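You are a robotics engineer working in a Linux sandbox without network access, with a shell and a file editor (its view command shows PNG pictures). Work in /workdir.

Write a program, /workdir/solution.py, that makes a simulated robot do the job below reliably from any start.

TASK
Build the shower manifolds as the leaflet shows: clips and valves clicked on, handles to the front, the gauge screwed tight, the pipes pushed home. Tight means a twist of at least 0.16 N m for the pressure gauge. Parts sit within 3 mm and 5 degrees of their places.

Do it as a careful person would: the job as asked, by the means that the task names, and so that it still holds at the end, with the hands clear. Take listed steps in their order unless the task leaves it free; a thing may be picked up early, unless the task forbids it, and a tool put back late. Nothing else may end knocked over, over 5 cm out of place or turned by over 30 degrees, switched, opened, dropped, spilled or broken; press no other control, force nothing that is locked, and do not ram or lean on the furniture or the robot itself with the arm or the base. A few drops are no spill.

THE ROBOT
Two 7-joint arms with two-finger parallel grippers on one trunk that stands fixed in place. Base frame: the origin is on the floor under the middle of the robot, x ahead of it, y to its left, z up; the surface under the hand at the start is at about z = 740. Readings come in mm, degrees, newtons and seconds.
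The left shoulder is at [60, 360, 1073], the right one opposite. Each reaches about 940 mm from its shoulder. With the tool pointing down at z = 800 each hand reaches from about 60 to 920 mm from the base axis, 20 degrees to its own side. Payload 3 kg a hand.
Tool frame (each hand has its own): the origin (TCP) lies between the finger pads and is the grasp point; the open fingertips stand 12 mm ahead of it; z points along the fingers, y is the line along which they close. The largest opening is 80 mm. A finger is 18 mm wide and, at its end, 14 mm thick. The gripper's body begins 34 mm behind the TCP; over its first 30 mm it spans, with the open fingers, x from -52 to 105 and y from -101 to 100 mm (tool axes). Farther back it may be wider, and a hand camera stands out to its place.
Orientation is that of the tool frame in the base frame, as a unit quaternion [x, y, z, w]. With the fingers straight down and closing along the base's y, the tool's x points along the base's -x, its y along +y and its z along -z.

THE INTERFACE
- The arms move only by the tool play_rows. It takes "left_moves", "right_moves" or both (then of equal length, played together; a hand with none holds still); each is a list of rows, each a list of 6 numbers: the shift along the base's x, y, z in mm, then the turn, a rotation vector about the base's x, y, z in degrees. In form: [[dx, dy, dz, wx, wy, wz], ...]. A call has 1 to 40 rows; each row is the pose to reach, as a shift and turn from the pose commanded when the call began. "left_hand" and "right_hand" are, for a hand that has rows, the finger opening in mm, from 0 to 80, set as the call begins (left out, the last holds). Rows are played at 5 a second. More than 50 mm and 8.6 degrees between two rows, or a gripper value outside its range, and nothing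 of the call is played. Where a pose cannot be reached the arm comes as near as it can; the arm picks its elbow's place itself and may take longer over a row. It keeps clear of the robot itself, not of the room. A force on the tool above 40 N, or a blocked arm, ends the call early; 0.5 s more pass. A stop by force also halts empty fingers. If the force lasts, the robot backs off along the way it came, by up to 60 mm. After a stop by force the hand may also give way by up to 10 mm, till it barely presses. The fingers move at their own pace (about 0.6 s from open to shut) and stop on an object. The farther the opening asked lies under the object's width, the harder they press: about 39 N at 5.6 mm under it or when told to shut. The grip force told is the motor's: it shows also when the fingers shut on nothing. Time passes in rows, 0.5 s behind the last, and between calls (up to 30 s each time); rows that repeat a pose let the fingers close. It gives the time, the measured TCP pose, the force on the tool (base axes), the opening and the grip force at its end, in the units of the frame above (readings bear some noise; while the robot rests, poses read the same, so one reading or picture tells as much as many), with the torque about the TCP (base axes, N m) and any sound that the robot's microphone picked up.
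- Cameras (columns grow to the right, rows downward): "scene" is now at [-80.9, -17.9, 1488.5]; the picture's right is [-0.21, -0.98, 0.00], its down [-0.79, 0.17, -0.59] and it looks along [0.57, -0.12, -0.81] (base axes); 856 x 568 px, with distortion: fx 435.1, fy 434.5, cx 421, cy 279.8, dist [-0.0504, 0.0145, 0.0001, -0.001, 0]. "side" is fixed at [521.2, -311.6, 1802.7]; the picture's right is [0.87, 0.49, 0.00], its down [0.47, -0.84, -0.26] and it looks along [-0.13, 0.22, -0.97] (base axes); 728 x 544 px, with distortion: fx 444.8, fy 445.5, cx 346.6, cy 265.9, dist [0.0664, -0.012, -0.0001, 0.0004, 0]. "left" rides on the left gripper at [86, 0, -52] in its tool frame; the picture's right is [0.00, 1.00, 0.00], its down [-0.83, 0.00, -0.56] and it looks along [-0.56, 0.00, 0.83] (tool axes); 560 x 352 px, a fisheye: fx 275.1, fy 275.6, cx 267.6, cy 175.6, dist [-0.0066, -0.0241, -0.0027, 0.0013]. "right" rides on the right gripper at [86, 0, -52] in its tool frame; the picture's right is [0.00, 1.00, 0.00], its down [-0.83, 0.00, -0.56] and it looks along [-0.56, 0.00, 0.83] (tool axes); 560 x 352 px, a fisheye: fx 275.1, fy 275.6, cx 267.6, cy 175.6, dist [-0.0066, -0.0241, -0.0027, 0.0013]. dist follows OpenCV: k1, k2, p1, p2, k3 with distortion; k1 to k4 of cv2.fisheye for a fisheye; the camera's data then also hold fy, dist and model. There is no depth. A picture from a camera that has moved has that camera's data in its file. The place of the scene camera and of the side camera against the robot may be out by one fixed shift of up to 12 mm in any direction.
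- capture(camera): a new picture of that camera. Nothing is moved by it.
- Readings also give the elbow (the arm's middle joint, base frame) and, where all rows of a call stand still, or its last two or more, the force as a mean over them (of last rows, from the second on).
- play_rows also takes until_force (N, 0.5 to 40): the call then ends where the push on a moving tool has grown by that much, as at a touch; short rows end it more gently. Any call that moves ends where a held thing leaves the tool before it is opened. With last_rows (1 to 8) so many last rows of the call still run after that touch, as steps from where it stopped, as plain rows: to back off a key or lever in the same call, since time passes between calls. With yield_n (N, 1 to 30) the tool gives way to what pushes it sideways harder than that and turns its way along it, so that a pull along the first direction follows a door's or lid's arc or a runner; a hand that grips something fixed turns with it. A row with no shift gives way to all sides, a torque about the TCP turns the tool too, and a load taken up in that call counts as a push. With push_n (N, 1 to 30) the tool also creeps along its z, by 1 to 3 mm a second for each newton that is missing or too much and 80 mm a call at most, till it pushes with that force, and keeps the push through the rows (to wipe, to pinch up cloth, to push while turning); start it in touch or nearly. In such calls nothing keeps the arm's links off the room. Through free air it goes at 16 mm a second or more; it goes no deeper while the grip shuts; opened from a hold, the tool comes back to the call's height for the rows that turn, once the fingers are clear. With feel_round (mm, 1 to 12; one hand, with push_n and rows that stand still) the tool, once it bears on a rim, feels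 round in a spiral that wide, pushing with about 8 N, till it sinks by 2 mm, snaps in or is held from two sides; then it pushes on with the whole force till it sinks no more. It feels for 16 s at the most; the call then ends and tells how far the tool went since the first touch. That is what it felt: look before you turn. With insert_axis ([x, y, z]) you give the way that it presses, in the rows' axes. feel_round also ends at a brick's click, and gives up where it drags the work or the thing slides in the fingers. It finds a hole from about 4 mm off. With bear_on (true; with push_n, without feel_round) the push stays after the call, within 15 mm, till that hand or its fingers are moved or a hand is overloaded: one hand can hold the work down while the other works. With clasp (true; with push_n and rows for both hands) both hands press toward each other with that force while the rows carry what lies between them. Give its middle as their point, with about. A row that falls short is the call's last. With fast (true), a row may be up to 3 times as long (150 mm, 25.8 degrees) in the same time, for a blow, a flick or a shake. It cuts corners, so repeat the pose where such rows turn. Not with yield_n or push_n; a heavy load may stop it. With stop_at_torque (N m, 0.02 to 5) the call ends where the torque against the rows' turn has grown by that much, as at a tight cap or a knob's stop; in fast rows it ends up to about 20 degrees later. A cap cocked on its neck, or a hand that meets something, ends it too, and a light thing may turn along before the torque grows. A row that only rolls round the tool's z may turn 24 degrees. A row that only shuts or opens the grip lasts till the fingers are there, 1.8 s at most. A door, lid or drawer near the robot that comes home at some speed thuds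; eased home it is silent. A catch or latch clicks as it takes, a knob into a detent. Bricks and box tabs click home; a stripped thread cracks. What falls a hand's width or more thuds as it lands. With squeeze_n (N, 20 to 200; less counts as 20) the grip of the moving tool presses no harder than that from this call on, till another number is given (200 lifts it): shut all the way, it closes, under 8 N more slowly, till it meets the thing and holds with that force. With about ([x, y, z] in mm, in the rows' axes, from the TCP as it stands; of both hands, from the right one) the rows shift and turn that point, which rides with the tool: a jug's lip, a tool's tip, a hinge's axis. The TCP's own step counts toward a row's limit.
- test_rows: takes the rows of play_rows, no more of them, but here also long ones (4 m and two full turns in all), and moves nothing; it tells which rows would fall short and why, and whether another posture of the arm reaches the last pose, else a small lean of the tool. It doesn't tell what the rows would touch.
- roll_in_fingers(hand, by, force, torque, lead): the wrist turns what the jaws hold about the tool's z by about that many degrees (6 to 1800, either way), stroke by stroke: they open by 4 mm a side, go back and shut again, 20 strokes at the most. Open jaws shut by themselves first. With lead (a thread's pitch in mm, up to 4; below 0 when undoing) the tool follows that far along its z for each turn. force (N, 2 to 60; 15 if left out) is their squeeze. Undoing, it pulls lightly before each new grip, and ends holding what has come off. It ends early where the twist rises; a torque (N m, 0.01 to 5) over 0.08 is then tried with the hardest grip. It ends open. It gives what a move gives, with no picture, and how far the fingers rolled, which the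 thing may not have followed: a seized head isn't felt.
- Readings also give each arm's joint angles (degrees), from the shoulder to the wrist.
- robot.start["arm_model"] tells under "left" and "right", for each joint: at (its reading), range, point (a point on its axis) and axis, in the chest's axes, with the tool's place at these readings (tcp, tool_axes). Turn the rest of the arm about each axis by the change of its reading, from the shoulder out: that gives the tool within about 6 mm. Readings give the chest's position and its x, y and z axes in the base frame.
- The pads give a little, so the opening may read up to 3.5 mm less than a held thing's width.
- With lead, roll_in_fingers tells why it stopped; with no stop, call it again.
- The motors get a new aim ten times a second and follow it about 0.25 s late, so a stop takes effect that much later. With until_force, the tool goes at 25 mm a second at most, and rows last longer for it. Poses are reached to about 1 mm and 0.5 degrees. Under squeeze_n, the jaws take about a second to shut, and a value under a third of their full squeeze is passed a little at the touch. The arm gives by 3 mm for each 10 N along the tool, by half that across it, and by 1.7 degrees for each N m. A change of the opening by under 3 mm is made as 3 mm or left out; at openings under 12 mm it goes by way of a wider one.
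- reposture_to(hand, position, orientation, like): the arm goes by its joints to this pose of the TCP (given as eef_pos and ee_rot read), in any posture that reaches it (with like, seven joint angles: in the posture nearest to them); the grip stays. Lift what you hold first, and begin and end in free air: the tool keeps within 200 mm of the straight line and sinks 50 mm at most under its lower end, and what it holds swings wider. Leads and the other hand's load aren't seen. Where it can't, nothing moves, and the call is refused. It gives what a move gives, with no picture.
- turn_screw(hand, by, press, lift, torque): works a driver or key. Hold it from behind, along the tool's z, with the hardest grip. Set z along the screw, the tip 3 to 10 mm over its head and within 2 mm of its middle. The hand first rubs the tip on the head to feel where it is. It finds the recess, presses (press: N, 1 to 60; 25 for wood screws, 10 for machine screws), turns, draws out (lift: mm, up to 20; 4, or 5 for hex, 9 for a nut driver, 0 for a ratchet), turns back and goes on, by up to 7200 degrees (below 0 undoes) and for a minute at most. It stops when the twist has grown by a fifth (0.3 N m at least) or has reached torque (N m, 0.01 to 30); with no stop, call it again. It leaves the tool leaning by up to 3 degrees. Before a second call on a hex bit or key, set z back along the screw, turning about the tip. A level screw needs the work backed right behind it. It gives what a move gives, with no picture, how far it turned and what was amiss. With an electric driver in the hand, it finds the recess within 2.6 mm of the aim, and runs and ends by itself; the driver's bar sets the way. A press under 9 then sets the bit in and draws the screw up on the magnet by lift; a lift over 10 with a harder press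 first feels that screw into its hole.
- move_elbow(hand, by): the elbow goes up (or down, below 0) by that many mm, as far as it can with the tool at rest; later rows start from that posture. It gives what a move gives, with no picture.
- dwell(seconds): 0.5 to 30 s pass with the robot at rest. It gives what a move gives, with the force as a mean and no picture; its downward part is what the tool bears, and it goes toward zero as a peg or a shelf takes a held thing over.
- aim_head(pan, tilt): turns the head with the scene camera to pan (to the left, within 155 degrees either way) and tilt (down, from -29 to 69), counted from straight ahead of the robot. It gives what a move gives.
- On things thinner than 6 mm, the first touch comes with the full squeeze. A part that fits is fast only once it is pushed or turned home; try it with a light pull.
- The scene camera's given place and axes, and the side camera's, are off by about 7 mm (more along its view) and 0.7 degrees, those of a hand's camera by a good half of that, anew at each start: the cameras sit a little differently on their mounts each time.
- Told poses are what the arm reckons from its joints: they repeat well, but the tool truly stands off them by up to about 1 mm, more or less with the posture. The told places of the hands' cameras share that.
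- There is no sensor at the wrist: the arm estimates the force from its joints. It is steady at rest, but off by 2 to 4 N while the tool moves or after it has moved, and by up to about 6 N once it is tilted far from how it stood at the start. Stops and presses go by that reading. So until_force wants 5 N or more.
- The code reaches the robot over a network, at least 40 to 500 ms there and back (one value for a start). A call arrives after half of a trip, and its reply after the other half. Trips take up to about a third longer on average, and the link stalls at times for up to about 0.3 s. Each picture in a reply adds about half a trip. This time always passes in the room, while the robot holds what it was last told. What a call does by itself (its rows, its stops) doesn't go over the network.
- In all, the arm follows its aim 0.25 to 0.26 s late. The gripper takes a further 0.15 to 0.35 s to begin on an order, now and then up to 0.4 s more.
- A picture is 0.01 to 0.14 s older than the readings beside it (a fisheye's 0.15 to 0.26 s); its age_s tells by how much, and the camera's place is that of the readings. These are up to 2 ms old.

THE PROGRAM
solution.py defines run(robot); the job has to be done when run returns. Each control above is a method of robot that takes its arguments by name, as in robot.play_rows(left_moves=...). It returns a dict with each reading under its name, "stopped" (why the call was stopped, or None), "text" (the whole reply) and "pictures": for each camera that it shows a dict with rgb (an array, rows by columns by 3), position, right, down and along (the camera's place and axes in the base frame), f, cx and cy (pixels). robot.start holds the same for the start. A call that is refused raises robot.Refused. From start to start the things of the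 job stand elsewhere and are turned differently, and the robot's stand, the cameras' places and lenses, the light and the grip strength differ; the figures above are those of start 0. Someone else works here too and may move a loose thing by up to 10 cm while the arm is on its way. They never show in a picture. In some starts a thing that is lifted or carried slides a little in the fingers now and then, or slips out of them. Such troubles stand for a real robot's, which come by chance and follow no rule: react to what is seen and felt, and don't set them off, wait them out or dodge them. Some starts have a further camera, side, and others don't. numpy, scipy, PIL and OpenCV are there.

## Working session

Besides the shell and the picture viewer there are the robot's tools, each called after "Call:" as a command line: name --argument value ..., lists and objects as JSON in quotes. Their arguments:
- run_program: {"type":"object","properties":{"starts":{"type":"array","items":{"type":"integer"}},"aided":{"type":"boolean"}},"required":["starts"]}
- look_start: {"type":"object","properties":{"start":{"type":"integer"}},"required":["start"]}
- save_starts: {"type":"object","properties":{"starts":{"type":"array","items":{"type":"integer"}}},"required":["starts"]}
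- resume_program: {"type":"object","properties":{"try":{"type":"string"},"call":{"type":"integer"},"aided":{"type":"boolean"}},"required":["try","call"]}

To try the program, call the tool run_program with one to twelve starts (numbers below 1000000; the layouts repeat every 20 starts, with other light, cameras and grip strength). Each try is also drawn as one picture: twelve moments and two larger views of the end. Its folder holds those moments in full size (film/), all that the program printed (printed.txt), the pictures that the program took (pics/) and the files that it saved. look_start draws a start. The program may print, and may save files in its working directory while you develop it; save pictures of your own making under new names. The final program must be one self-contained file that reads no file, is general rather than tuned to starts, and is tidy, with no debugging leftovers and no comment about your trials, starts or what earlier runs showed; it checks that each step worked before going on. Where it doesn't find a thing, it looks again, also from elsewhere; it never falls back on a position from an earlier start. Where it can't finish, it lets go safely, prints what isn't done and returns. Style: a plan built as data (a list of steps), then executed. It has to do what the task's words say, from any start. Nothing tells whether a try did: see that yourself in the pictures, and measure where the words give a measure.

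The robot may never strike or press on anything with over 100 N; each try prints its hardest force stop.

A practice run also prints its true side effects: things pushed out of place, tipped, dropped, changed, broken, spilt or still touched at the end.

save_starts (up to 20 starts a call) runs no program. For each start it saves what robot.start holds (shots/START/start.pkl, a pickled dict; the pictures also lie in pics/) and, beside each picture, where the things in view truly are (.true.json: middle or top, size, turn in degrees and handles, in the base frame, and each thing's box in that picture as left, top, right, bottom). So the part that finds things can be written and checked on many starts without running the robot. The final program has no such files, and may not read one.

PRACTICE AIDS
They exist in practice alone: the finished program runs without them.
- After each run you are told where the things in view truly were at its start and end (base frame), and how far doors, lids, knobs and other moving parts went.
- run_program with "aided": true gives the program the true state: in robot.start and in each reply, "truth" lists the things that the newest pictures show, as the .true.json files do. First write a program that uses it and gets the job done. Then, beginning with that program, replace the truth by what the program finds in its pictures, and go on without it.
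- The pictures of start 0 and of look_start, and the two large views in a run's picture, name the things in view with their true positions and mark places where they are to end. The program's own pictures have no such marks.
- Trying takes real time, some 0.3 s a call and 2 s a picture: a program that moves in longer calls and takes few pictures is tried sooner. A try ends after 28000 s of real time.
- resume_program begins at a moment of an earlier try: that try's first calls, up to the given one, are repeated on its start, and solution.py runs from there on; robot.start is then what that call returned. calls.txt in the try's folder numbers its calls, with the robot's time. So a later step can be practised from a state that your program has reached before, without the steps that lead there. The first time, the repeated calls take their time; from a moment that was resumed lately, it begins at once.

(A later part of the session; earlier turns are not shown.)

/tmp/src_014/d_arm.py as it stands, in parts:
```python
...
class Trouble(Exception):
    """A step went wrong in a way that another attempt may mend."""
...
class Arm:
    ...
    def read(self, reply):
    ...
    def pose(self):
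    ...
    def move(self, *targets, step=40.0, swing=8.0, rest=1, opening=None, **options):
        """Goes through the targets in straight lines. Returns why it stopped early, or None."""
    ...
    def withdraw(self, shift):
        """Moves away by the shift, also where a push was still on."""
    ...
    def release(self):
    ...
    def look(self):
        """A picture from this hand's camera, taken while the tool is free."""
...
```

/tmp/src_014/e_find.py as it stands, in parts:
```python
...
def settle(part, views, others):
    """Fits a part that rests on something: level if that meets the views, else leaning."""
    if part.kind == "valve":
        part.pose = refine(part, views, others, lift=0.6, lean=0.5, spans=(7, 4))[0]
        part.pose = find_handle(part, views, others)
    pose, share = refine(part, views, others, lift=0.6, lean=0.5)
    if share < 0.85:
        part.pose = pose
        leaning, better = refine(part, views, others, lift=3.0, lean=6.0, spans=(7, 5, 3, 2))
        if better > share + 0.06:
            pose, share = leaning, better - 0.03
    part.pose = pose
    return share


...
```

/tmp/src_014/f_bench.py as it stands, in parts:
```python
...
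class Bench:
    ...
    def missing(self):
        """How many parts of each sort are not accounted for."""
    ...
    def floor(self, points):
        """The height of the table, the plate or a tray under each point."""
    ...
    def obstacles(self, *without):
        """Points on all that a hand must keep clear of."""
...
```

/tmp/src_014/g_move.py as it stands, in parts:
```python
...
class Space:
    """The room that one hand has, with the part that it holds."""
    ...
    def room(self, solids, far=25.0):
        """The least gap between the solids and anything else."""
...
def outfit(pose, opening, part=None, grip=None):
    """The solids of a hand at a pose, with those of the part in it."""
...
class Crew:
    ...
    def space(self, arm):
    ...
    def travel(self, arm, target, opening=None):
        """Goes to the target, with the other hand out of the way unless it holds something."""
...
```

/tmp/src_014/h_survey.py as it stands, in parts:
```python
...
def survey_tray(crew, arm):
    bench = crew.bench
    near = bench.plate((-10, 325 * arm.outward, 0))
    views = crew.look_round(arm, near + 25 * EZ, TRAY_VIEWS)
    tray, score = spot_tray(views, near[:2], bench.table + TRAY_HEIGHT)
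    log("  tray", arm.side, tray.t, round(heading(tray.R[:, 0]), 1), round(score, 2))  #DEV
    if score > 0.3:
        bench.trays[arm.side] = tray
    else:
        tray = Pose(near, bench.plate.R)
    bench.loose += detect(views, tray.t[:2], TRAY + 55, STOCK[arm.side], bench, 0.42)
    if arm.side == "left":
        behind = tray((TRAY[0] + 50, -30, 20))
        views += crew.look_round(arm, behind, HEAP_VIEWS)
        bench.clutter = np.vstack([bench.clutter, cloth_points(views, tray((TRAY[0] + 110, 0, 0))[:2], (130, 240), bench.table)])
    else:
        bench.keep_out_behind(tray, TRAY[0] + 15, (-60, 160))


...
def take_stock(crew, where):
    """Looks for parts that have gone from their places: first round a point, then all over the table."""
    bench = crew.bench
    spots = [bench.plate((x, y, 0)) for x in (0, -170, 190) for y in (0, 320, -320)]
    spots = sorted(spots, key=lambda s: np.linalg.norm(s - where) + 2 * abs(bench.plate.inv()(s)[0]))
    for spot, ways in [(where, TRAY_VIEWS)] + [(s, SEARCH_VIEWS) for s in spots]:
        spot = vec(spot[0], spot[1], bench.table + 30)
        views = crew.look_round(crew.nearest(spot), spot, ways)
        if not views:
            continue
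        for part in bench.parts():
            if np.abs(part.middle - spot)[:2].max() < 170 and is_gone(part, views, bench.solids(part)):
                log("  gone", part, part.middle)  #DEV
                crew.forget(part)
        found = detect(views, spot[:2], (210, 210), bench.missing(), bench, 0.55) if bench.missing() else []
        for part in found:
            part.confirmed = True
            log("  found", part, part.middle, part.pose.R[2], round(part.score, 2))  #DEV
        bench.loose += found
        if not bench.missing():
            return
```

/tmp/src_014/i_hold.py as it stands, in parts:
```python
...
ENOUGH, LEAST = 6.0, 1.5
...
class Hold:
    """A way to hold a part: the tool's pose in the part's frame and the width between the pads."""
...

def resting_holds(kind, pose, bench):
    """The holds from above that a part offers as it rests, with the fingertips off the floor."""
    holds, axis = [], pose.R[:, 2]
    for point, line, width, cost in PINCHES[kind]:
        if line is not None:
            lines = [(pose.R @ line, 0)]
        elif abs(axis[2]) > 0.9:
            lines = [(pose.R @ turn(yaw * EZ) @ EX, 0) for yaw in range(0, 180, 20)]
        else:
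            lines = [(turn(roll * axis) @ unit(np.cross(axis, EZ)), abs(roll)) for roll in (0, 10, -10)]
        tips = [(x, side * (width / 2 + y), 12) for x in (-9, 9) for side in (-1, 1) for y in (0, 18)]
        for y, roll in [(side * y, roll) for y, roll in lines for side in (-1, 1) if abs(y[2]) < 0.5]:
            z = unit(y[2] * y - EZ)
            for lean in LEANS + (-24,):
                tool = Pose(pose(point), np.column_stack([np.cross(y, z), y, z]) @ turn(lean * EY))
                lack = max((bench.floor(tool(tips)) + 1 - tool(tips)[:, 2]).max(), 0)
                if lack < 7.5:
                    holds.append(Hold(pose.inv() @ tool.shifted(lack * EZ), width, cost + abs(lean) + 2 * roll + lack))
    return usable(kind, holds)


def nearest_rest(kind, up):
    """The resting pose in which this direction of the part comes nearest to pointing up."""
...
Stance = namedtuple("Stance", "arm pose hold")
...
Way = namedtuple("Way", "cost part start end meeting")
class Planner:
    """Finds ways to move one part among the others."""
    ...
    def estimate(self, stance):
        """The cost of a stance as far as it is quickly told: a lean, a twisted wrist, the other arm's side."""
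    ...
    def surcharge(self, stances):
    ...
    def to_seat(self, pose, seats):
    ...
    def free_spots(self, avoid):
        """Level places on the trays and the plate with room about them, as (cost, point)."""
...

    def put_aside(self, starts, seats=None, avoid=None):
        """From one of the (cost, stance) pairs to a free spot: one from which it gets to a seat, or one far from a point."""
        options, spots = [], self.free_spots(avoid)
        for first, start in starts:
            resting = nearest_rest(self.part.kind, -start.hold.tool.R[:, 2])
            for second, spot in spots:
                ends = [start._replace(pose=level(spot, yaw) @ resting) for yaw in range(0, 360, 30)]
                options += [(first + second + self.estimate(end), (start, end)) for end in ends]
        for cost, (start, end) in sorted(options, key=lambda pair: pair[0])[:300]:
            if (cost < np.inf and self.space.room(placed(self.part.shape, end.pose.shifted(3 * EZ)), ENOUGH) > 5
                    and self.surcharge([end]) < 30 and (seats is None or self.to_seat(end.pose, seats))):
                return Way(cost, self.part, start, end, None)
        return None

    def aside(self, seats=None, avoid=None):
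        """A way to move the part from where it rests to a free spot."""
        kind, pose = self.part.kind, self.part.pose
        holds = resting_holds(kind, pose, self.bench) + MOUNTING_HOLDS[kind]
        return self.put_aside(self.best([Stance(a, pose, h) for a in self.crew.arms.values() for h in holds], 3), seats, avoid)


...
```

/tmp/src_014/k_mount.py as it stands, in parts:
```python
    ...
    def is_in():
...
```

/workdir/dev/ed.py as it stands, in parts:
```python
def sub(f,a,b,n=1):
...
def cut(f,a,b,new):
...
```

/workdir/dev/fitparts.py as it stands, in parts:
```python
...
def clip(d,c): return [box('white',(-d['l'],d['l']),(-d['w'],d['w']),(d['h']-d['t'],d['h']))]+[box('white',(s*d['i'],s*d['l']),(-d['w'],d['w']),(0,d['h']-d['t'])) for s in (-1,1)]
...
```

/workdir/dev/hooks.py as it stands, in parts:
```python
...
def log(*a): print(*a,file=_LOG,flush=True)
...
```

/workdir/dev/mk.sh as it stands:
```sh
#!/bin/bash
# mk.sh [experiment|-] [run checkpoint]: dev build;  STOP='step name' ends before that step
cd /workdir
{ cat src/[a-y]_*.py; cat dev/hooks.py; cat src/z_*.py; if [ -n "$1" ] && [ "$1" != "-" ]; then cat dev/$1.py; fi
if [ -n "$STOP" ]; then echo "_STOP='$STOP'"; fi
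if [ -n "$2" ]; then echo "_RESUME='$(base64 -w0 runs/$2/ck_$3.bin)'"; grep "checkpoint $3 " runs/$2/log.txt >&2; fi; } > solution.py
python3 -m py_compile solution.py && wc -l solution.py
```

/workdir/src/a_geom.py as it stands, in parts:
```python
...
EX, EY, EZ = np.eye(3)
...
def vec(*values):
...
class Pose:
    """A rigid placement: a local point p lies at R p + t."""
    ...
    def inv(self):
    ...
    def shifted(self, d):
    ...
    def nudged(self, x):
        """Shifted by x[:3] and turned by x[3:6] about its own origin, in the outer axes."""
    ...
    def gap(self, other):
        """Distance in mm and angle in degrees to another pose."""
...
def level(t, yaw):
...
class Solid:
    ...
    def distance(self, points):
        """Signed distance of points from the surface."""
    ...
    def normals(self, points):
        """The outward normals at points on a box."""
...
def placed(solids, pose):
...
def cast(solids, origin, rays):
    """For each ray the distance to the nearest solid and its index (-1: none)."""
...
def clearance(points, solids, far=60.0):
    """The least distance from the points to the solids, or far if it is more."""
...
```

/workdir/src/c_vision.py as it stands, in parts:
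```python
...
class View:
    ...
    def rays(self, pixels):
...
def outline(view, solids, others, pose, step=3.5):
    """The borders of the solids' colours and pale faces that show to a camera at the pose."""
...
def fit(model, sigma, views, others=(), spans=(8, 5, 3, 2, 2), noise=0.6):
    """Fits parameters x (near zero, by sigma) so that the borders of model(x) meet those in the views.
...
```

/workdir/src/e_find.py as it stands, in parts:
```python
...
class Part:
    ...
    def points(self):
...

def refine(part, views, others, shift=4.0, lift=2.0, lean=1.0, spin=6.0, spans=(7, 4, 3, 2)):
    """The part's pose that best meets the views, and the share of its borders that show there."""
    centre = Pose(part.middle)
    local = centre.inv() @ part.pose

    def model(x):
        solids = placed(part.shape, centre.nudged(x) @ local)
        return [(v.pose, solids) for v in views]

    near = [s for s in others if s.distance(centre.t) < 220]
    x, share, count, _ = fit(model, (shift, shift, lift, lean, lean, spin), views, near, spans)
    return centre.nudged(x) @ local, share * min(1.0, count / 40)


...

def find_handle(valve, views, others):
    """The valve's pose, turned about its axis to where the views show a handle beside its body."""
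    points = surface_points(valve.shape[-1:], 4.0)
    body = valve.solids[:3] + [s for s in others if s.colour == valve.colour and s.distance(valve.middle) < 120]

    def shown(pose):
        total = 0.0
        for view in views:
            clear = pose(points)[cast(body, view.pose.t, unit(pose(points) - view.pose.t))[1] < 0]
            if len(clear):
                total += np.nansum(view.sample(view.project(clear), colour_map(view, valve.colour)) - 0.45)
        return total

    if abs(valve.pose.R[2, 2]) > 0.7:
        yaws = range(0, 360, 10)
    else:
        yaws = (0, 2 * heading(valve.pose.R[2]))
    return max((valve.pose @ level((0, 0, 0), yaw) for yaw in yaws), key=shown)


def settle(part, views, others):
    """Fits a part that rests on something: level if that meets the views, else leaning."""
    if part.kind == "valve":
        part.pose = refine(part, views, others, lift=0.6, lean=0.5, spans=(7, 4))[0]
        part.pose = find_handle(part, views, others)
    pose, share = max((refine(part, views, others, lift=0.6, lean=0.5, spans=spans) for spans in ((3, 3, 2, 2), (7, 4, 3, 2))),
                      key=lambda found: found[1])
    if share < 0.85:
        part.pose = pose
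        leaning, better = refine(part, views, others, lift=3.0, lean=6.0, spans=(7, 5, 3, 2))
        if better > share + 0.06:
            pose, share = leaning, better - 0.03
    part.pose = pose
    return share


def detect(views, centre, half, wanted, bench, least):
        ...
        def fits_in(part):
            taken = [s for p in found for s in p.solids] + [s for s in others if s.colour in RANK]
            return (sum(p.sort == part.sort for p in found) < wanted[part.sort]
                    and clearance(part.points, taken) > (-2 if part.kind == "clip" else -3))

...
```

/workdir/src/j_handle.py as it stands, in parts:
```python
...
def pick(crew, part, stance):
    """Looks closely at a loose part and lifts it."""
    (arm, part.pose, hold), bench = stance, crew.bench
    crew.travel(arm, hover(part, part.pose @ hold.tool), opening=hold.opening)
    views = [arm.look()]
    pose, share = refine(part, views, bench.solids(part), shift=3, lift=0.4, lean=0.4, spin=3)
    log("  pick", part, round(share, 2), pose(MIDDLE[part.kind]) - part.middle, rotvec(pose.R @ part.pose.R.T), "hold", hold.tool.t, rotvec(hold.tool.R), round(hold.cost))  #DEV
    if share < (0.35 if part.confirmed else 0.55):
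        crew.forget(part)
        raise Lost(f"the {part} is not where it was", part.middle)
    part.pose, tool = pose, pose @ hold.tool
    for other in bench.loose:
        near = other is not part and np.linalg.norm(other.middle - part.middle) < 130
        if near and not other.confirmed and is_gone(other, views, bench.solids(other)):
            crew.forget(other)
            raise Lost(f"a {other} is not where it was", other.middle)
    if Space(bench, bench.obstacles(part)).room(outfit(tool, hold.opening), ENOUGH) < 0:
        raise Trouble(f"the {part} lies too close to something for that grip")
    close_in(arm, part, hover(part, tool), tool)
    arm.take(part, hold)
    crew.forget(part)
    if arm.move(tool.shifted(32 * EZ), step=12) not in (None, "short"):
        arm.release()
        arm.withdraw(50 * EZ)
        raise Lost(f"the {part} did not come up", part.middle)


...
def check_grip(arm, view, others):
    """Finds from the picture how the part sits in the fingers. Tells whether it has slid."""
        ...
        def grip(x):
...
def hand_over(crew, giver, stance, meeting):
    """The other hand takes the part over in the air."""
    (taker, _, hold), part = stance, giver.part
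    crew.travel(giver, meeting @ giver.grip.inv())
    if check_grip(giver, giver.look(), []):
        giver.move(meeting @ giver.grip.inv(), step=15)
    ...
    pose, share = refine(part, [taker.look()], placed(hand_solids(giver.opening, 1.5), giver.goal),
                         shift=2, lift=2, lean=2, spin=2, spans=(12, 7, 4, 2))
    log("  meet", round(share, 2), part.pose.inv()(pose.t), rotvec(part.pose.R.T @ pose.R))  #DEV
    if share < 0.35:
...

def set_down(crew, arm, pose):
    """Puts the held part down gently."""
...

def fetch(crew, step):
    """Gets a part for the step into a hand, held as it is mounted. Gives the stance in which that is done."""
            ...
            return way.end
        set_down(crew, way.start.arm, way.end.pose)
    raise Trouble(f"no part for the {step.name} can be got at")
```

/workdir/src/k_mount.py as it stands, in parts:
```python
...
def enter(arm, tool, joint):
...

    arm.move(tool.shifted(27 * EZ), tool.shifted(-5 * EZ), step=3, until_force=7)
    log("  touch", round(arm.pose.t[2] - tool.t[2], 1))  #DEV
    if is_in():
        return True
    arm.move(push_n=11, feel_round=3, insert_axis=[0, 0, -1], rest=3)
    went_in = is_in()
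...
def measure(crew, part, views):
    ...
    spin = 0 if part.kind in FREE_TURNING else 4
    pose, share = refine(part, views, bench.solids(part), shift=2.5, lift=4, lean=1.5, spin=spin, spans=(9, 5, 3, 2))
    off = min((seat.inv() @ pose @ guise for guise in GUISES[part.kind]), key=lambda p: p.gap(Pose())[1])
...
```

```bash
cd /workdir && cat > /tmp/e.py <<'EOF'
exec(open('/workdir/dev/ed.py').read())
sub('e_find.py','''            return (sum(p.sort == part.sort for p in found) < wanted[part.sort]
                    and clearance(part.points, taken) > (-2 if part.kind == "clip" else -3))''','''            return (sum(p.sort == part.sort for p in found) < wanted[part.sort] and clearance(part.points, taken) > -3
                    and clearance(np.array([s.pose.t for s in part.solids]), taken) > 0)''')
sub('h_survey.py','STOCK[arm.side], bench, 0.42)','STOCK[arm.side], bench, 0.55)')
sub('h_survey.py','bench.missing(), bench, 0.55)','bench.missing(), bench, 0.6)')
sub('j_handle.py','(0.35 if part.confirmed else 0.55)','(0.4 if part.confirmed else 0.52)')
sub('j_handle.py','''    pose, share = refine(part, views, bench.solids(part), shift=3, lift=0.4, lean=0.4, spin=3)
''','''    pose, share = refine(part, views, bench.solids(part), shift=3, lift=0.4, lean=0.4, spin=3, reach=8)
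''')
cut('e_find.py','def refine(','def find_handle','''def refine(part, views, others, shift=4.0, lift=2.0, lean=1.0, spin=6.0, reach=7):
    """The part's pose that best meets the views, and the share of its borders that show there; reach is in pixels."""
    centre = Pose(part.middle)
    local = centre.inv() @ part.pose

    def model(x):
        solids = placed(part.shape, centre.nudged(x) @ local)
        return [(v.pose, solids) for v in views]

    near, found = [s for s in others if s.distance(centre.t) < 220], []
    for spans in ((reach, reach / 2 + 1, 3, 2), (3, 3, 2, 2))[:1 + (part.kind == "clip")]:
        x, share, count, _ = fit(model, (shift, shift, lift, lean, lean, spin), views, near, spans)
        found.append((centre.nudged(x) @ local, share * min(1.0, count / 40)))
    return max(found, key=lambda pair: pair[1])


def is_gone(part, views, others):
    """Whether the views have a clear sight of the part's place and do not show it there."""
    if sum(len(outline(v, part.solids, others + v.blockers, v.pose).u) for v in views) < 50:
        return False
    return refine(part, views, others)[1] < 0.4


''')
sub('e_find.py','lift=0.6, lean=0.5, spans=(7, 4))[0]','lift=0.6, lean=0.5)[0]')
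sub('e_find.py','''    pose, share = max((refine(part, views, others, lift=0.6, lean=0.5, spans=spans) for spans in ((3, 3, 2, 2), (7, 4, 3, 2))),
                      key=lambda found: found[1])
''','''    pose, share = refine(part, views, others, lift=0.6, lean=0.5)
''')
sub('e_find.py','lift=3.0, lean=6.0, spans=(7, 5, 3, 2))','lift=3.0, lean=6.0)')
sub('j_handle.py','spin=2, spans=(12, 7, 4, 2))','spin=2, reach=12)')
sub('k_mount.py','spin=spin, spans=(9, 5, 3, 2))','spin=spin, reach=9)')
# putting down
sub('i_hold.py','''def resting_holds(kind, pose, bench):''','''def lacking(tool, width, bench):
    """How much higher the tool has to be for its fingertips to clear the floor."""
    tips = tool([(x, side * (width / 2 + y), 12) for x in (-9, 9) for side in (-1, 1) for y in (0, 18)])
    return max((bench.floor(tips) + 1 - tips[:, 2]).max(), 0)


def resting_holds(kind, pose, bench):''')
sub('i_hold.py','''        tips = [(x, side * (width / 2 + y), 12) for x in (-9, 9) for side in (-1, 1) for y in (0, 18)]
''','')
sub('i_hold.py','lack = max((bench.floor(tool(tips)) + 1 - tool(tips)[:, 2]).max(), 0)','lack = lacking(tool, width, bench)')
cut('i_hold.py','    def put_aside(','    def aside(','''    def put_aside(self, starts, seats=None, avoid=None, worst=30.0):
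        """From one of the (cost, stance) pairs to a free spot: one from which it gets to a seat, or one far from a point."""
        options, spots = [], self.free_spots(avoid)
        for first, start in starts:
            resting = nearest_rest(self.part.kind, -start.hold.tool.R[:, 2])
            lack = lacking(Pose(spots[0][1]) @ resting @ start.hold.tool, start.hold.width, self.bench)
            for second, spot in spots:
                ends = [start._replace(pose=level(spot + lack * EZ, yaw) @ resting) for yaw in range(0, 360, 30)]
                options += [(first + second + self.estimate(end), (start, end)) for end in ends]
        for cost, (start, end) in sorted(options, key=lambda pair: pair[0])[:300]:
            if (cost < np.inf and self.space.room(placed(self.part.shape, end.pose.shifted(3 * EZ)), ENOUGH) > 5
                    and self.surcharge([end]) < worst and (seats is None or self.to_seat(end.pose, seats))):
                return Way(cost, self.part, start, end, None)
        return None

''')
cut('j_handle.py','def set_down(','def fetch(','''def set_down(crew, stance):
    """Puts the held part down gently."""
    (arm, pose, hold), bench = stance, crew.bench
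    part, tool = arm.part, pose @ hold.tool
    crew.travel(arm, tool.shifted(32 * EZ))
    check_grip(arm, arm.look(), bench.solids())
    righted = pose @ arm.grip.inv()
    righted = righted.shifted(lacking(righted, hold.width, bench) * EZ)
    if righted.gap(tool)[1] < 25 and Space(bench, bench.obstacles()).room(outfit(righted, hold.opening), ENOUGH) > 0:
        tool = righted
    arm.move(tool.shifted(22 * EZ), tool.shifted(-5 * EZ), step=4, until_force=6)
    arm.release()
    part.pose, part.confirmed = pose, False
    part.pose = pose.shifted((bench.floor(part.points).max() - part.points[:, 2].min()) * EZ)
    bench.loose.append(part)
    arm.withdraw(45 * EZ)


def put_away(crew, arm):
    """Frees the hand of what it holds."""
    arm.part.pose = arm.pose @ arm.grip
    planner = Planner(crew, arm.part)
    for worst in (30.0, 1000.0):
        for hold in (Hold(arm.grip.inv(), arm.hold.width), arm.hold):
            way = planner.put_aside([(0.0, Stance(arm, arm.part.pose, hold))], worst=worst)
            if way:
                return set_down(crew, way.end)
    raise Trouble(f"there is no place to put the {arm.part} down")


''')
sub('j_handle.py','set_down(crew, way.start.arm, way.end.pose)','set_down(crew, way.end)')
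sub('k_mount.py','''    arm.move(tool.shifted(27 * EZ), tool.shifted(-5 * EZ), step=3, until_force=7)
    log("  touch", round(arm.pose.t[2] - tool.t[2], 1))  #DEV
    if is_in():
        return True
''','''    touched = arm.move(tool.shifted(27 * EZ), tool.shifted(-9 * EZ), step=3, until_force=7)
    log("  touch", round(arm.pose.t[2] - tool.t[2], 1))  #DEV
    if not touched or arm.pose.t[2] < tool.t[2] - 5:
        return False
    if is_in():
        return True
''')
EOF
python3 /tmp/e.py; cat dev/all.sh; cat dev/stub.py | head -120
```

```text
#!/bin/bash
# all.sh seed troubles layouts...
export OMP_NUM_THREADS=1 OPENBLAS_NUM_THREADS=1; s=$1; t=$2; shift; shift
printf '%s\n' "$@" | xargs -P2 -I{} sh -c "timeout 400 python3 /workdir/dev/stub.py {} $s $t 2>&1 | tail -${TAIL:-8} | cut -c1-200 > /tmp/stub_out_{}; cat /tmp/stub_out_{}"
"""offline stand-in: python3 dev/stub.py LAYOUT [seed] [troubles]"""
import sys,os,json,glob,pickle,time
n=int(sys.argv[1]); seed=int(sys.argv[2]) if len(sys.argv)>2 else 0; TR=float(sys.argv[3]) if len(sys.argv)>3 else 0
d=f'/tmp/stub/{n}_{seed}'; os.makedirs(d,exist_ok=True); os.chdir(d)
for f in glob.glob('*.pkl'): os.remove(f)
for f in sorted(glob.glob('/workdir/src/[a-y]_*.py'))+['/workdir/dev/hooks.py','/workdir/src/z_plan.py']: exec(compile(open(f).read(),f,'exec'))
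cv2.setNumThreads(1)
rng=np.random.default_rng(seed+100*n)
RGB=dict(red=(140,35,35),blue=(45,65,130),brass=(150,115,35),copper=(165,90,55),white=(205,205,205),grey=(130,135,140),black=(25,25,28),wood=(175,145,100),hole=(20,15,20),cloth=(170,85,45),unseen=(120,100,50),hand=(150,150,152))
def recol(S,c): return [Solid(s.round,c if s.colour=='unseen' else s.colour,s.pose,s.half) for s in S]
class Refused(Exception): pass
class Sim:
    Refused=Refused
    def __init__(s):
        st=s.start=pickle.load(open(f'/workdir/shots/{n}/start.pkl','rb'))
        T={}
        for f in glob.glob(f'/workdir/shots/{n}/pics/*.true.json'):
            for t in json.load(open(f))['things']: T[(t['name'],tuple(t['centre']))]=t
        T=list(T.values()); g=lambda k:[t for t in T if k in t['name']]
        p=g('pipe')[0]; yaw=p['yaw']+90; R=turn(yaw*EZ); c=np.mean([t['centre'] for t in g('blue pipe')],0)-R@vec(45,0,45)
        right=Pose(c,R); h=g('hot man')[0]; R=turn(h['yaw']*EZ); left=Pose(vec(*h['centre'])-R@vec(-7,75.5,33),R)
        plate,_=spot_plate([View(st['pictures']['scene'])],(500,-50),(350,550),746)
        plate=level((*((left.t+right.t)/2+plate.R@vec(17,5,0))[:2]*0.3+0.7*plate.t[:2],746),heading(plate.R[:,0]))
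        b=s.b=Bench(plate); b.trays=dict(left=left,right=right); s.snapped=set()
        for t in T:
            k=next(k for k in SOLIDS if k in t['name']); col='white' if k=='clip' else 'red' if t['name'][:3] in('hot','red') else 'blue'
            if t['tilt']<20: R=turn((t['yaw']+(0 if k=='manifold' else 90))*EZ)
            elif k=='clip': R=turn((t['yaw']+90)*EZ)@RESTS[k][1][0].R
            else: R=turn((t['yaw']+180)*EZ)@RESTS[k][1][0].R
            P=POINTS[k]; q=Part(k,col,Pose(vec(*t['centre'])-R@((P.min(0)+P.max(0))/2),R)); q.pose.t[2]+=(757.4 if k=='manifold' else 752)-q.points[:,2].min(); b.loose.append(q)
        b.loose.append(Part('gauge','black',Pose(right((-30,-75,0)))))
        s.fixed=[box('wood',(-165,165),(-115,115),(-12,0)).at(p) for p in (left,right)]+placed([box("wood",(x-5,x+5),(-30,105),(0,RAIL)) for x in(-56,84)],left)+placed([rod("wood",5.5,(0,13),2,(x,y,0)) for x,y in PEGS],right)+recol(placed(PLATE,plate),'grey')
        heap=[rod('cloth',r,(-12,z),2,(265,-70,0)).at(left) for r,z in((62,45),(40,70))]; s.fixed+=heap; b.clutter=surface_points(heap,8)
        s.kin={k:Kinematics(st,k) for k in('left','right')}
        for k in s.kin.values(): k.range[2]=(-45,45)
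        s.pose={k:Pose(st[k+'_eef_pos'],Rotation.from_quat(st[k+'_ee_rot']).as_matrix()) for k in s.kin}
        s.q={k:np.array(st[k+'_joint angles']) for k in s.kin}; s.op={k:80.0 for k in s.kin}; s.held={k:None for k in s.kin}
        s.mount={k:Pose().nudged(rng.normal(size=6)*vec(2,2,2,.2,.2,.2)) for k in s.kin}; s.clock=0; s.heard=False; s.rays={}; s.hits=set(); s.calls=0
    def reply(s,stopped=None,**kw):
        s.calls+=1; r=dict(stopped=stopped,text='heard: snap' if s.heard else '',clock=s.clock,pictures={},**kw); s.heard=False
        for k,p in s.pose.items():
            r.update({k+'_eef_pos':p.t+rng.normal(size=3)*.2,k+'_ee_rot':Rotation.from_matrix(p.R).as_quat(),k+'_force':[0,0,0],k+'_wrist_torque':[0,0,0],k+'_joint angles':s.q[k],k+'_opening':round(s.op[k],1),k+'_gripper_force':0})
        return r
    def capture(s,camera):
        s.clock+=.3; pic=dict(s.start['pictures'][camera])
        if camera!='scene':
            told=s.pose[camera]@CAMERA; pic.update(position=told.t,right=told.R[:,0],down=told.R[:,1],along=told.R[:,2]); v=View(pic,s.mount[camera]); H,W=v.rgb.shape[:2]
            if camera not in s.rays: s.rays[camera]=v.rays(np.stack(np.meshgrid(np.arange(W),np.arange(H)),-1).reshape(-1,2))@v.pose.R
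            rays=s.rays[camera]@v.pose.R.T; o='left' if camera=='right' else 'right'
            S=s.fixed+[x for p in s.b.loose for x in p.solids]+recol(placed(pad_solids(s.op[camera]),s.pose[camera]),'hand')+recol(placed(hand_solids(s.op[camera])[4:5],s.pose[camera]),'hand')+recol(placed(hand_solids(s.op[o]),s.pose[o]),'hand')
            S=[x for x in S if (x.pose.t-v.pose.t)@v.pose.R[:,2]>-np.linalg.norm(x.half)]
            idx=cast(S,v.pose.t,rays)[1]; pal=np.array([RGB[x.colour] for x in S]+[(100,80,72)],np.float32)
            pic['rgb']=np.clip(cv2.GaussianBlur(pal[idx].reshape(H,W,3),(0,0),.8)+rng.normal(size=(H,W,3))*2,0,255).astype(np.uint8)
        r=s.reply(); r['pictures']={camera:pic}; return r
    def aim_head(s,**k): return s.reply()
    def rows(s,kw):
        k='left' if 'left_moves' in kw else 'right'; assert 1<=len(kw[k+'_moves'])<=40
        return k,[s.pose[k].nudged(np.array(r,float)) for r in kw[k+'_moves']]
    def test_rows(s,**kw):
        k,P=s.rows(kw); q=s.q[k]
        for p in P:
            q2=s.kin[k].solve(p,1.0)
            if q2 is None or abs(q2[6]-q[6])>120: return dict(text='falls short')
            q=q2
        return dict(text='ok')
    def reposture_to(s,hand,position,orientation,like):
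        p=Pose(position,Rotation.from_quat(orientation).as_matrix()); q=s.kin[hand].solve(p,1.0)
        if q is None: raise Refused('no')
        s.put(hand,p); s.q[hand]=q; s.clock+=4; return s.reply()
    def put(s,k,p):
        s.pose[k]=p
        if s.held[k]: s.held[k][0].pose=p@s.held[k][1]
    def seat_of(s,part,pose):
        for st in PLAN:
            if st.sort==part.sort and (not st.base or st.base in s.b.mounted):
                off=min((s.b.seat(st).inv()@pose@g for g in GUISES[part.kind]),key=lambda p:p.gap(Pose())[1])
                if np.hypot(*off.t[:2])<7 and -5<off.t[2]<32 and off.R[2,2]>.98: return st,off
        return None,None
    def blocked(s,k,p,force):
        if s.held[k]:
            part,g=s.held[k][:2]; pose=p@g
            if pose.t[2]>=part.pose.t[2]: return False
            st,off=s.seat_of(part,pose)
            if st:
                h=off.t[2]; e=abs(off.t[1]) if part.kind=='manifold' else np.hypot(*off.t[:2]); m=JOINTS[part.kind].mouth
                if h<m and s.seat_of(part,part.pose)[1] is not None and s.seat_of(part,part.pose)[1].t[2]>=m and e>.9: return True
                need={'valve':20 if h<5 else 8 if h<13 else 0,'clip':15 if h<1.3 else 0,'gauge':99 if h<7 else 0}.get(part.kind,0)
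                if need>force or h<-.3: return True
                if need>=15 and part not in s.snapped: s.snapped.add(part); s.heard=True
                return False
            P=pose(POINTS[part.kind]); return (P[:,2]-s.b.floor(P)).min()<0
        if s.op[k]<3:
            for part in s.b.mounted.values():
                top=part.pose((0,0,POINTS[part.kind][:,2].max())); tip=p((0,0,12))
                if np.hypot(*(top-tip)[:2])<8 and tip[2]<top[2] and part.kind!='manifold' and top[2]-tip[2]<6:
                    st,off=s.seat_of(part,part.pose)
                    if force>=20 and part not in s.snapped: part.pose=part.pose.shifted(-off.t[2]*EZ); s.snapped.add(part); s.heard=True
                    return True
        return False
    def collide(s,k):
        o='left' if k=='right' else 'right'; mine=s.held[k] and s.held[k][0]
        hand=outfit(s.pose[k],s.op[k]); things=[(str(p),p.points) for p in s.b.loose if p is not mine and np.linalg.norm(p.middle-s.pose[k].t)<330]+[('fixed',s.b.obstacles(*s.b.loose))]
        if np.linalg.norm(s.pose[o].t-s.pose[k].t)<300: things.append(('hand',surface_points(outfit(s.pose[o],s.op[o]),8)))
        free=mine and not s.seat_of(mine,mine.pose)[0]
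        for name,P in things:
            gap=Space(s.b,P).room(hand,2)
            if free and name!='hand': gap=min(gap,clearance(P,mine.solids,2)+3)
            if gap<-.7 and not(s.op[k]<3 and gap>-5) and (name,s.calls) not in s.hits: s.hits.add((name,s.calls)); log('!! COLLISION',k,name,round(gap,1),s.pose[k].t); print('COLLISION',k,name,round(gap,1))
    def fall(s,part,scatter):
        if scatter:
            for _ in range(200):
                r=RESTS[part.kind][0 if part.kind=='manifold' else rng.integers(len(RESTS[part.kind])) if part.kind in('clip','gauge') else 1][0]
                xy=part.middle+rng.normal(size=3)*scatter*(1+_/50); z=float(s.b.floor(xy)); pose=level((*xy[:2],z),rng.uniform(0,360))@r; P=pose(POINTS[part.kind])
                if s.b.floor(P).max()<=z and clearance(P,s.b.solids(part)+s.fixed[2:15]+s.fixed[-2:],5)>3: part.pose=pose; return
        P=part.points; part.pose=part.pose.shifted(-(P[:,2]-s.b.floor(P)).min()*EZ)
    def grip(s,k,w):
        o='left' if k=='right' else 'right'
        if s.held[k] and w>s.op[k]:
            part=s.held[k][0]; s.held[k]=None
            if not(s.held[o] and s.held[o][0] is part):
```

```bash
cd /workdir && python3 - <<'EOF'
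s=open('dev/stub.py').read()
s=s.replace("RGB=dict(red","RGB=dict(pale=(205,205,205),red")
s=s.replace("idx=cast(S,v.pose.t,rays)[1]; pal=","dep,idx=cast(S,v.pose.t,rays); pal=")
s=s.replace("            pic['rgb']=np.clip(cv2.GaussianBlur(pal[idx].reshape(H,W,3)","""            im=pal[idx]
            for i,x in enumerate(S):
                if x.colour=='pale' and (idx==i).any(): im[idx==i]*=(0.72+x.normals(v.pose.t+rays[idx==i]*dep[idx==i][:,None])@vec(.1,.05,.28))[:,None]
            pic['rgb']=np.clip(cv2.GaussianBlur(im.reshape(H,W,3)""")
open('dev/stub.py','w').write(s)
EOF
sed -n 124,180p dev/stub.py; dev/all.sh 0 0 15 4; dev/mk.sh -
```

```text
                st,off=s.seat_of(part,part.pose)
                if st and off.t[2]<JOINTS[part.kind].mouth-1:
                    z=0 if part in s.snapped or part.kind in('manifold','pipe') else 1.3 if part.kind=='clip' else off.t[2]
                    part.pose=s.b.seat(st)@level((off.t[0]*(part.kind=='manifold'),0,z),heading(off.R[:,0])*(part.kind=='valve')); s.b.mounted[st.name]=part
                else: s.fall(part,0)
        if not s.held[k] and w<s.op[k]:
            for part in s.b.loose:
                P=s.pose[k].inv()(part.points); P=P[(abs(P[:,0])<9)&(P[:,2]>-7)&(P[:,2]<10)&(abs(P[:,1])<s.op[k]/2+1)]
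                if len(P) and np.ptp(P[:,1])>w:
                    part.pose=part.pose.shifted(-s.pose[k].R[:,1]*(P[:,1].min()+P[:,1].max())/2); s.held[k]=[part,s.pose[k].inv()@part.pose]; s.op[k]=np.ptp(P[:,1])-.4; return
        if not s.held[k]: s.op[k]=w
    def play_rows(s,**kw):
        k,P=s.rows(kw); s.clock+=1.1; force=kw.get('until_force') or kw.get('push_n') or 40; o='left' if k=='right' else 'right'
        if k+'_hand' in kw: s.grip(k,kw[k+'_hand'])
        if 'feel_round' in kw:
            st,off=s.seat_of(s.held[k][0],s.held[k][0].pose)
            if st and np.hypot(*off.t[:2])<4: s.put(k,s.pose[k].shifted(-s.b.seat(st).R@vec(*off.t[:2],0))); P=[s.pose[k].shifted(-z*EZ) for z in range(1,30)]
        if TR and not s.held[k] and len(P)>5 and s.clock>110 and rng.random()<TR*.04:
            c=[p for p in s.b.loose if p not in s.b.mounted.values() and p.kind!='manifold' and not(s.held[o] and s.held[o][0] is p)]
            if c:
                part=min(c,key=lambda p:np.linalg.norm(p.middle-P[-1].t))
                for _ in range(50):
                    pose=part.pose.nudged(vec(*rng.uniform(-70,70,2),0,0,0,rng.uniform(-30,30))); Q=pose(POINTS[part.kind])
                    if np.ptp(s.b.floor(Q))==0 and clearance(Q,s.b.solids(part)+s.fixed[2:15]+s.fixed[-2:],5)>4: part.pose=pose; s.fall(part,0); log('!! MOVED',part,part.middle); print('MOVED',part); break
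        last=s.pose[k]
        for p in P:
            d,a=p.gap(last); assert d<=50 and (a<=8.6 or (a<=24 and d<1)),(d,a); s.clock+=.2
            q=s.kin[k].solve(p,1.0)
            if q is None: log('!! SHORT'); return s.reply()
            s.q[k]=q; m=int(d/(.4 if force<40 else 14))+1
            for i in range(1,m+1):
                pi=last.nudged(np.concatenate([p.t-last.t,rotvec(p.R@last.R.T)])*i/m)
                if s.blocked(k,pi,force): return s.reply('force' if 'push_n' not in kw else None)
                s.put(k,pi)
            if d>.5 or a>.5: s.collide(k)
            last=p
            if TR and s.held[k] and not s.held[o] and d>20:
                u=rng.random()
                if u<TR*.006: x=vec(rng.normal()*2,0,rng.uniform(1,5),0,rng.normal()*5,0); s.held[k][1]=Pose().nudged(x)@s.held[k][1]; log('!! SLID',x); print('SLID',s.held[k][0])
                elif u<TR*.009: part=s.held[k][0]; s.held[k]=None; s.op[k]=0; s.fall(part,40); log('!! DROPPED',part,part.middle,part.pose.R[2]); print('DROPPED',part,part.pose.R[2]); return s.reply('left the tool')
        return s.reply()
    def roll_in_fingers(s,hand,**kw):
        s.grip(hand,0); part=s.held[hand][0]; st,off=s.seat_of(part,part.pose); dz=min(off.t[2],4); s.put(hand,s.pose[hand].shifted(-dz*EZ)); s.grip(hand,74); s.clock+=10+15*dz
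        return s.reply('the twist rose' if dz<4 else None,**{'fingers rolled':dz*240})
class B2(Bench):
    def parts(s,*w): return [p for p in s.loose if p not in w]
sim=Sim(); sim.b.__class__=B2; t0=time.time()
_nv=note_view
if not os.environ.get('PICS'): note_view=lambda a,v:None
run(sim)
bad=[st.name for st in PLAN if st.sort and (st.name not in sim.b.mounted or (JOINTS[st.sort[0]].clicks and sim.b.mounted[st.name] not in sim.snapped))]
L=open('log.txt').read()
print(f'layout {n} seed {seed}: bad {bad} sim {sim.clock:.0f} calls {sim.calls} real {time.time()-t0:.0f} aside {L.count("way ASIDE")} meet {L.count("  meet ")} felt {L.count("  felt")} repost {L.count("reposture")}')
layout 4 seed 0: bad [] sim 671 calls 282 real 43 aside 1 meet 2 felt 0 repost 0
layout 15 seed 0: bad [] sim 695 calls 291 real 43 aside 1 meet 3 felt 0 repost 0
2084 solution.py
```

Call:
run_program --starts '[35,24,32,27]' --aided true

```text
start 35: the program ran to its end; ended at 886 s after 443 calls; force stops 0; side effects: none; picture: runs/015_start35/film.png
truly, at the start (base frame, mm): hot manifold middle [531.0, 328.0, 785.0], turned -2.0 degrees; red pipe tail middle [649.0, -305.0, 797.0], turned -88.0 degrees; red pipe tail middle [652.0, -380.0, 797.0], turned -88.0 degrees; cold manifold middle [528.0, 247.0, 785.0], turned -2.0 degrees; blue pipe tail middle [574.0, -308.0, 797.0], turned -88.0 degrees; blue pipe tail middle [577.0, -383.0, 797.0], turned -88.0 degrees; blue pipe tail middle [579.0, -458.0, 797.0], turned -88.0 degrees; red push-fit valve middle [491.0, -311.0, 784.0], turned -88.0 degrees; red push-fit valve middle [494.0, -386.0, 784.0], turned -88.0 degrees; blue push-fit valve middle [411.0, -314.0, 784.0], turned -88.0 degrees; blue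 push-fit valve middle [424.0, -415.0, 764.0], turned 107.0 degrees; blue push-fit valve middle [417.0, -464.0, 784.0], turned -88.0 degrees; saddle clip middle [428.0, 166.0, 760.0], turned 18.0 degrees; saddle clip middle [490.0, 172.0, 767.0], turned -92.0 degrees; saddle clip middle [570.0, 168.0, 767.0], turned -92.0 degrees; saddle clip middle [635.0, 165.0, 760.0], turned 69.0 degrees
truly, at the end (base frame, mm): hot manifold middle [605.0, -38.0, 784.0], turned -90.0 degrees; red pipe tail middle [605.0, -58.0, 876.0], turned -88.0 degrees; red pipe tail middle [605.0, -4.0, 876.0], turned -89.0 degrees; cold manifold middle [495.0, -40.0, 784.0], turned -90.0 degrees; blue pipe tail middle [496.0, -6.0, 876.0], turned -88.0 degrees; blue pipe tail middle [495.0, -61.0, 876.0], turned -89.0 degrees; blue pipe tail middle [495.0, -117.0, 877.0], turned -88.0 degrees; red push-fit valve middle [597.0, -4.0, 821.0], turned -90.0 degrees; red push-fit valve middle [597.0, -59.0, 821.0], turned -90.0 degrees; blue push-fit valve middle [487.0, -61.0, 821.0], turned -90.0 degrees; blue push-fit valve middle [487.0, -117.0, 821.0], turned 92.0 degrees; blue push-fit valve middle [487.0, -6.0, 821.0], turned -91.0 degrees; saddle clip middle [605.0, 32.0, 777.0], turned 90.0 degrees; saddle clip middle [495.0, -152.0, 777.0], turned -90.0 degrees; saddle clip middle [495.0, 32.0, 777.0], turned -90.0 degrees; saddle clip middle [605.0, -152.0, 777.0], turned 90.0 degrees
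blue valve 3: the left hand does not see the blue valve in the other
blue valve 3: the right arm cannot change its posture (it found no way there; nothing moved)
blue valve 3: the blue valve is not where it was

start 24: the program ran to its end; ended at 730 s after 406 calls; force stops 1, the hardest at 40 N; side effects: none; picture: runs/015_start24/film.png
truly, at the start (base frame, mm): hot manifold middle [476.0, 429.0, 785.0], turned -1.0 degrees; red pipe tail middle [604.0, -254.0, 797.0], turned -96.0 degrees; red pipe tail middle [597.0, -328.0, 797.0], turned -96.0 degrees; cold manifold middle [474.0, 348.0, 785.0], turned -1.0 degrees; blue pipe tail middle [530.0, -246.0, 797.0], turned -96.0 degrees; blue pipe tail middle [522.0, -321.0, 797.0], turned -96.0 degrees; blue pipe tail middle [515.0, -396.0, 797.0], turned -96.0 degrees; red push-fit valve middle [424.0, -255.0, 763.0], turned -134.0 degrees; red push-fit valve middle [440.0, -313.0, 784.0], turned -96.0 degrees; blue push-fit valve middle [368.0, -230.0, 784.0], turned -96.0 degrees; blue push-fit valve middle [360.0, -305.0, 784.0], turned -96.0 degrees; blue push-fit valve middle [353.0, -379.0, 784.0], turned -96.0 degrees; saddle clip middle [374.0, 274.0, 760.0], turned 146.0 degrees; saddle clip middle [439.0, 272.0, 767.0], turned -91.0 degrees; saddle clip middle [519.0, 270.0, 767.0], turned -91.0 degrees; saddle clip middle [599.0, 269.0, 767.0], turned -91.0 degrees
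truly, at the end (base frame, mm): hot manifold middle [555.0, 60.0, 784.0], turned -90.0 degrees; red pipe tail middle [556.0, 39.0, 876.0], turned -95.0 degrees; red pipe tail middle [556.0, 94.0, 876.0], turned -95.0 degrees; cold manifold middle [445.0, 60.0, 784.0], turned -90.0 degrees; blue pipe tail middle [445.0, 93.0, 876.0], turned -95.0 degrees; blue pipe tail middle [445.0, 39.0, 876.0], turned -95.0 degrees; blue pipe tail middle [445.0, -16.0, 876.0], turned -95.0 degrees; red push-fit valve middle [547.0, 39.0, 821.0], turned -90.0 degrees; red push-fit valve middle [548.0, 94.0, 821.0], turned -90.0 degrees; blue push-fit valve middle [438.0, 94.0, 821.0], turned -90.0 degrees; blue push-fit valve middle [437.0, 39.0, 821.0], turned -90.0 degrees; blue push-fit valve middle [438.0, -16.0, 821.0], turned -89.0 degrees; saddle clip middle [555.0, -52.0, 777.0], turned -90.0 degrees; saddle clip middle [445.0, 132.0, 777.0], turned -90.0 degrees; saddle clip middle [445.0, -52.0, 777.0], turned -90.0 degrees; saddle clip middle [555.0, 132.0, 777.0], turned -90.0 degrees

start 32: the program ran to its end; ended at 704 s after 383 calls; force stops 0; side effects: none; picture: runs/015_start32/film.png
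truly, at the start (base frame, mm): hot manifold middle [526.0, 334.0, 785.0], turned 0.0 degrees; red pipe tail middle [595.0, -339.0, 797.0], turned -88.0 degrees; red pipe tail middle [598.0, -414.0, 797.0], turned -88.0 degrees; cold manifold middle [526.0, 253.0, 785.0], turned 0.0 degrees; blue pipe tail middle [520.0, -342.0, 797.0], turned -88.0 degrees; blue pipe tail middle [523.0, -417.0, 797.0], turned -88.0 degrees; blue pipe tail middle [526.0, -492.0, 797.0], turned -88.0 degrees; red push-fit valve middle [438.0, -345.0, 784.0], turned -88.0 degrees; red push-fit valve middle [440.0, -420.0, 784.0], turned -88.0 degrees; blue push-fit valve middle [358.0, -348.0, 784.0], turned -88.0 degrees; blue push-fit valve middle [360.0, -423.0, 784.0], turned -88.0 degrees; blue push-fit valve middle [363.0, -498.0, 784.0], turned -88.0 degrees; saddle clip middle [412.0, 176.0, 767.0], turned -90.0 degrees; saddle clip middle [492.0, 176.0, 767.0], turned -90.0 degrees; saddle clip middle [572.0, 176.0, 767.0], turned -90.0 degrees; saddle clip middle [652.0, 177.0, 767.0], turned -90.0 degrees
truly, at the end (base frame, mm): hot manifold middle [555.0, -40.0, 784.0], turned -90.0 degrees; red pipe tail middle [554.0, -61.0, 876.0], turned -88.0 degrees; red pipe tail middle [555.0, -6.0, 876.0], turned -88.0 degrees; cold manifold middle [445.0, -40.0, 784.0], turned -90.0 degrees; blue pipe tail middle [445.0, -6.0, 876.0], turned -88.0 degrees; blue pipe tail middle [445.0, -61.0, 876.0], turned -88.0 degrees; blue pipe tail middle [445.0, -116.0, 876.0], turned -88.0 degrees; red push-fit valve middle [547.0, -6.0, 821.0], turned -90.0 degrees; red push-fit valve middle [547.0, -61.0, 821.0], turned -90.0 degrees; blue push-fit valve middle [437.0, -116.0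, 821.0], turned -90.0 degrees; blue push-fit valve middle [437.0, -61.0, 821.0], turned -90.0 degrees; blue push-fit valve middle [438.0, -1.0, 821.0], turned -129.0 degrees; saddle clip middle [445.0, 33.0, 777.0], turned -90.0 degrees; saddle clip middle [555.0, 33.0, 777.0], turned -90.0 degrees; saddle clip middle [445.0, -151.0, 777.0], turned -90.0 degrees; saddle clip middle [555.0, -151.0, 777.0], turned 89.0 degrees
blue valve 1: no part for the blue valve 1 is in sight

start 27: the program ran to its end; ended at 781 s after 375 calls; force stops 1, the hardest at 40 N; side effects: none; picture: runs/015_start27/film.png
truly, at the start (base frame, mm): hot manifold middle [445.0, 280.0, 785.0], turned 0.0 degrees; red pipe tail middle [534.0, -383.0, 797.0], turned -89.0 degrees; red pipe tail middle [535.0, -458.0, 797.0], turned -89.0 degrees; cold manifold middle [445.0, 199.0, 785.0], turned 0.0 degrees; blue pipe tail middle [459.0, -384.0, 797.0], turned -89.0 degrees; blue pipe tail middle [460.0, -459.0, 797.0], turned -89.0 degrees; blue pipe tail middle [461.0, -534.0, 797.0], turned -89.0 degrees; red push-fit valve middle [376.0, -386.0, 784.0], turned -89.0 degrees; red push-fit valve middle [386.0, -487.0, 764.0], turned 86.0 degrees; blue push-fit valve middle [325.0, -411.0, 763.0], turned -57.0 degrees; blue push-fit valve middle [297.0, -462.0, 784.0], turned -89.0 degrees; blue push-fit valve middle [299.0, -537.0, 784.0], turned -89.0 degrees; saddle clip middle [350.0, 132.0, 760.0], turned -113.0 degrees; saddle clip middle [426.0, 117.0, 760.0], turned -10.0 degrees; saddle clip middle [489.0, 140.0, 760.0], turned -173.0 degrees; saddle clip middle [571.0, 122.0, 767.0], turned -90.0 degrees
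truly, at the end (base frame, mm): hot manifold middle [505.0, -89.0, 784.0], turned -90.0 degrees; red pipe tail middle [534.0, -383.0, 797.0], turned -89.0 degrees; red pipe tail middle [535.0, -458.0, 797.0], turned -89.0 degrees; cold manifold middle [395.0, -90.0, 784.0], turned -90.0 degrees; blue pipe tail middle [459.0, -384.0, 797.0], turned -89.0 degrees; blue pipe tail middle [460.0, -459.0, 797.0], turned -89.0 degrees; blue pipe tail middle [461.0, -534.0, 797.0], turned -89.0 degrees; red push-fit valve middle [497.0, -55.0, 821.0], turned -89.0 degrees; red push-fit valve middle [413.0, 120.0, 763.0], turned 138.0 degrees; blue push-fit valve middle [325.0, -411.0, 763.0], turned -57.0 degrees; blue push-fit valve middle [297.0, -462.0, 784.0], turned -89.0 degrees; blue push-fit valve middle [299.0, -537.0, 784.0], turned -89.0 degrees; saddle clip middle [395.0, -18.0, 777.0], turned 90.0 degrees; saddle clip middle [395.0, -202.0, 777.0], turned 90.0 degrees; saddle clip middle [505.0, -18.0, 777.0], turned 89.0 degrees; saddle clip middle [505.0, -202.0, 777.0], turned 90.0 degrees
red valve 2: the left hand does not see the red valve in the other
red valve 2: the fingers missed the red valve
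red valve 2: the left hand does not see the red valve in the other
red valve 2: the right hand does not see the red valve in the other
red valve 2: the fingers missed the red valve
not done: red valve 2, blue valve 1, blue valve 2, blue valve 3, red pipe 1, red pipe 2, blue pipe 1, blue pipe 2, blue pipe 3, final check, clearing the hands
```

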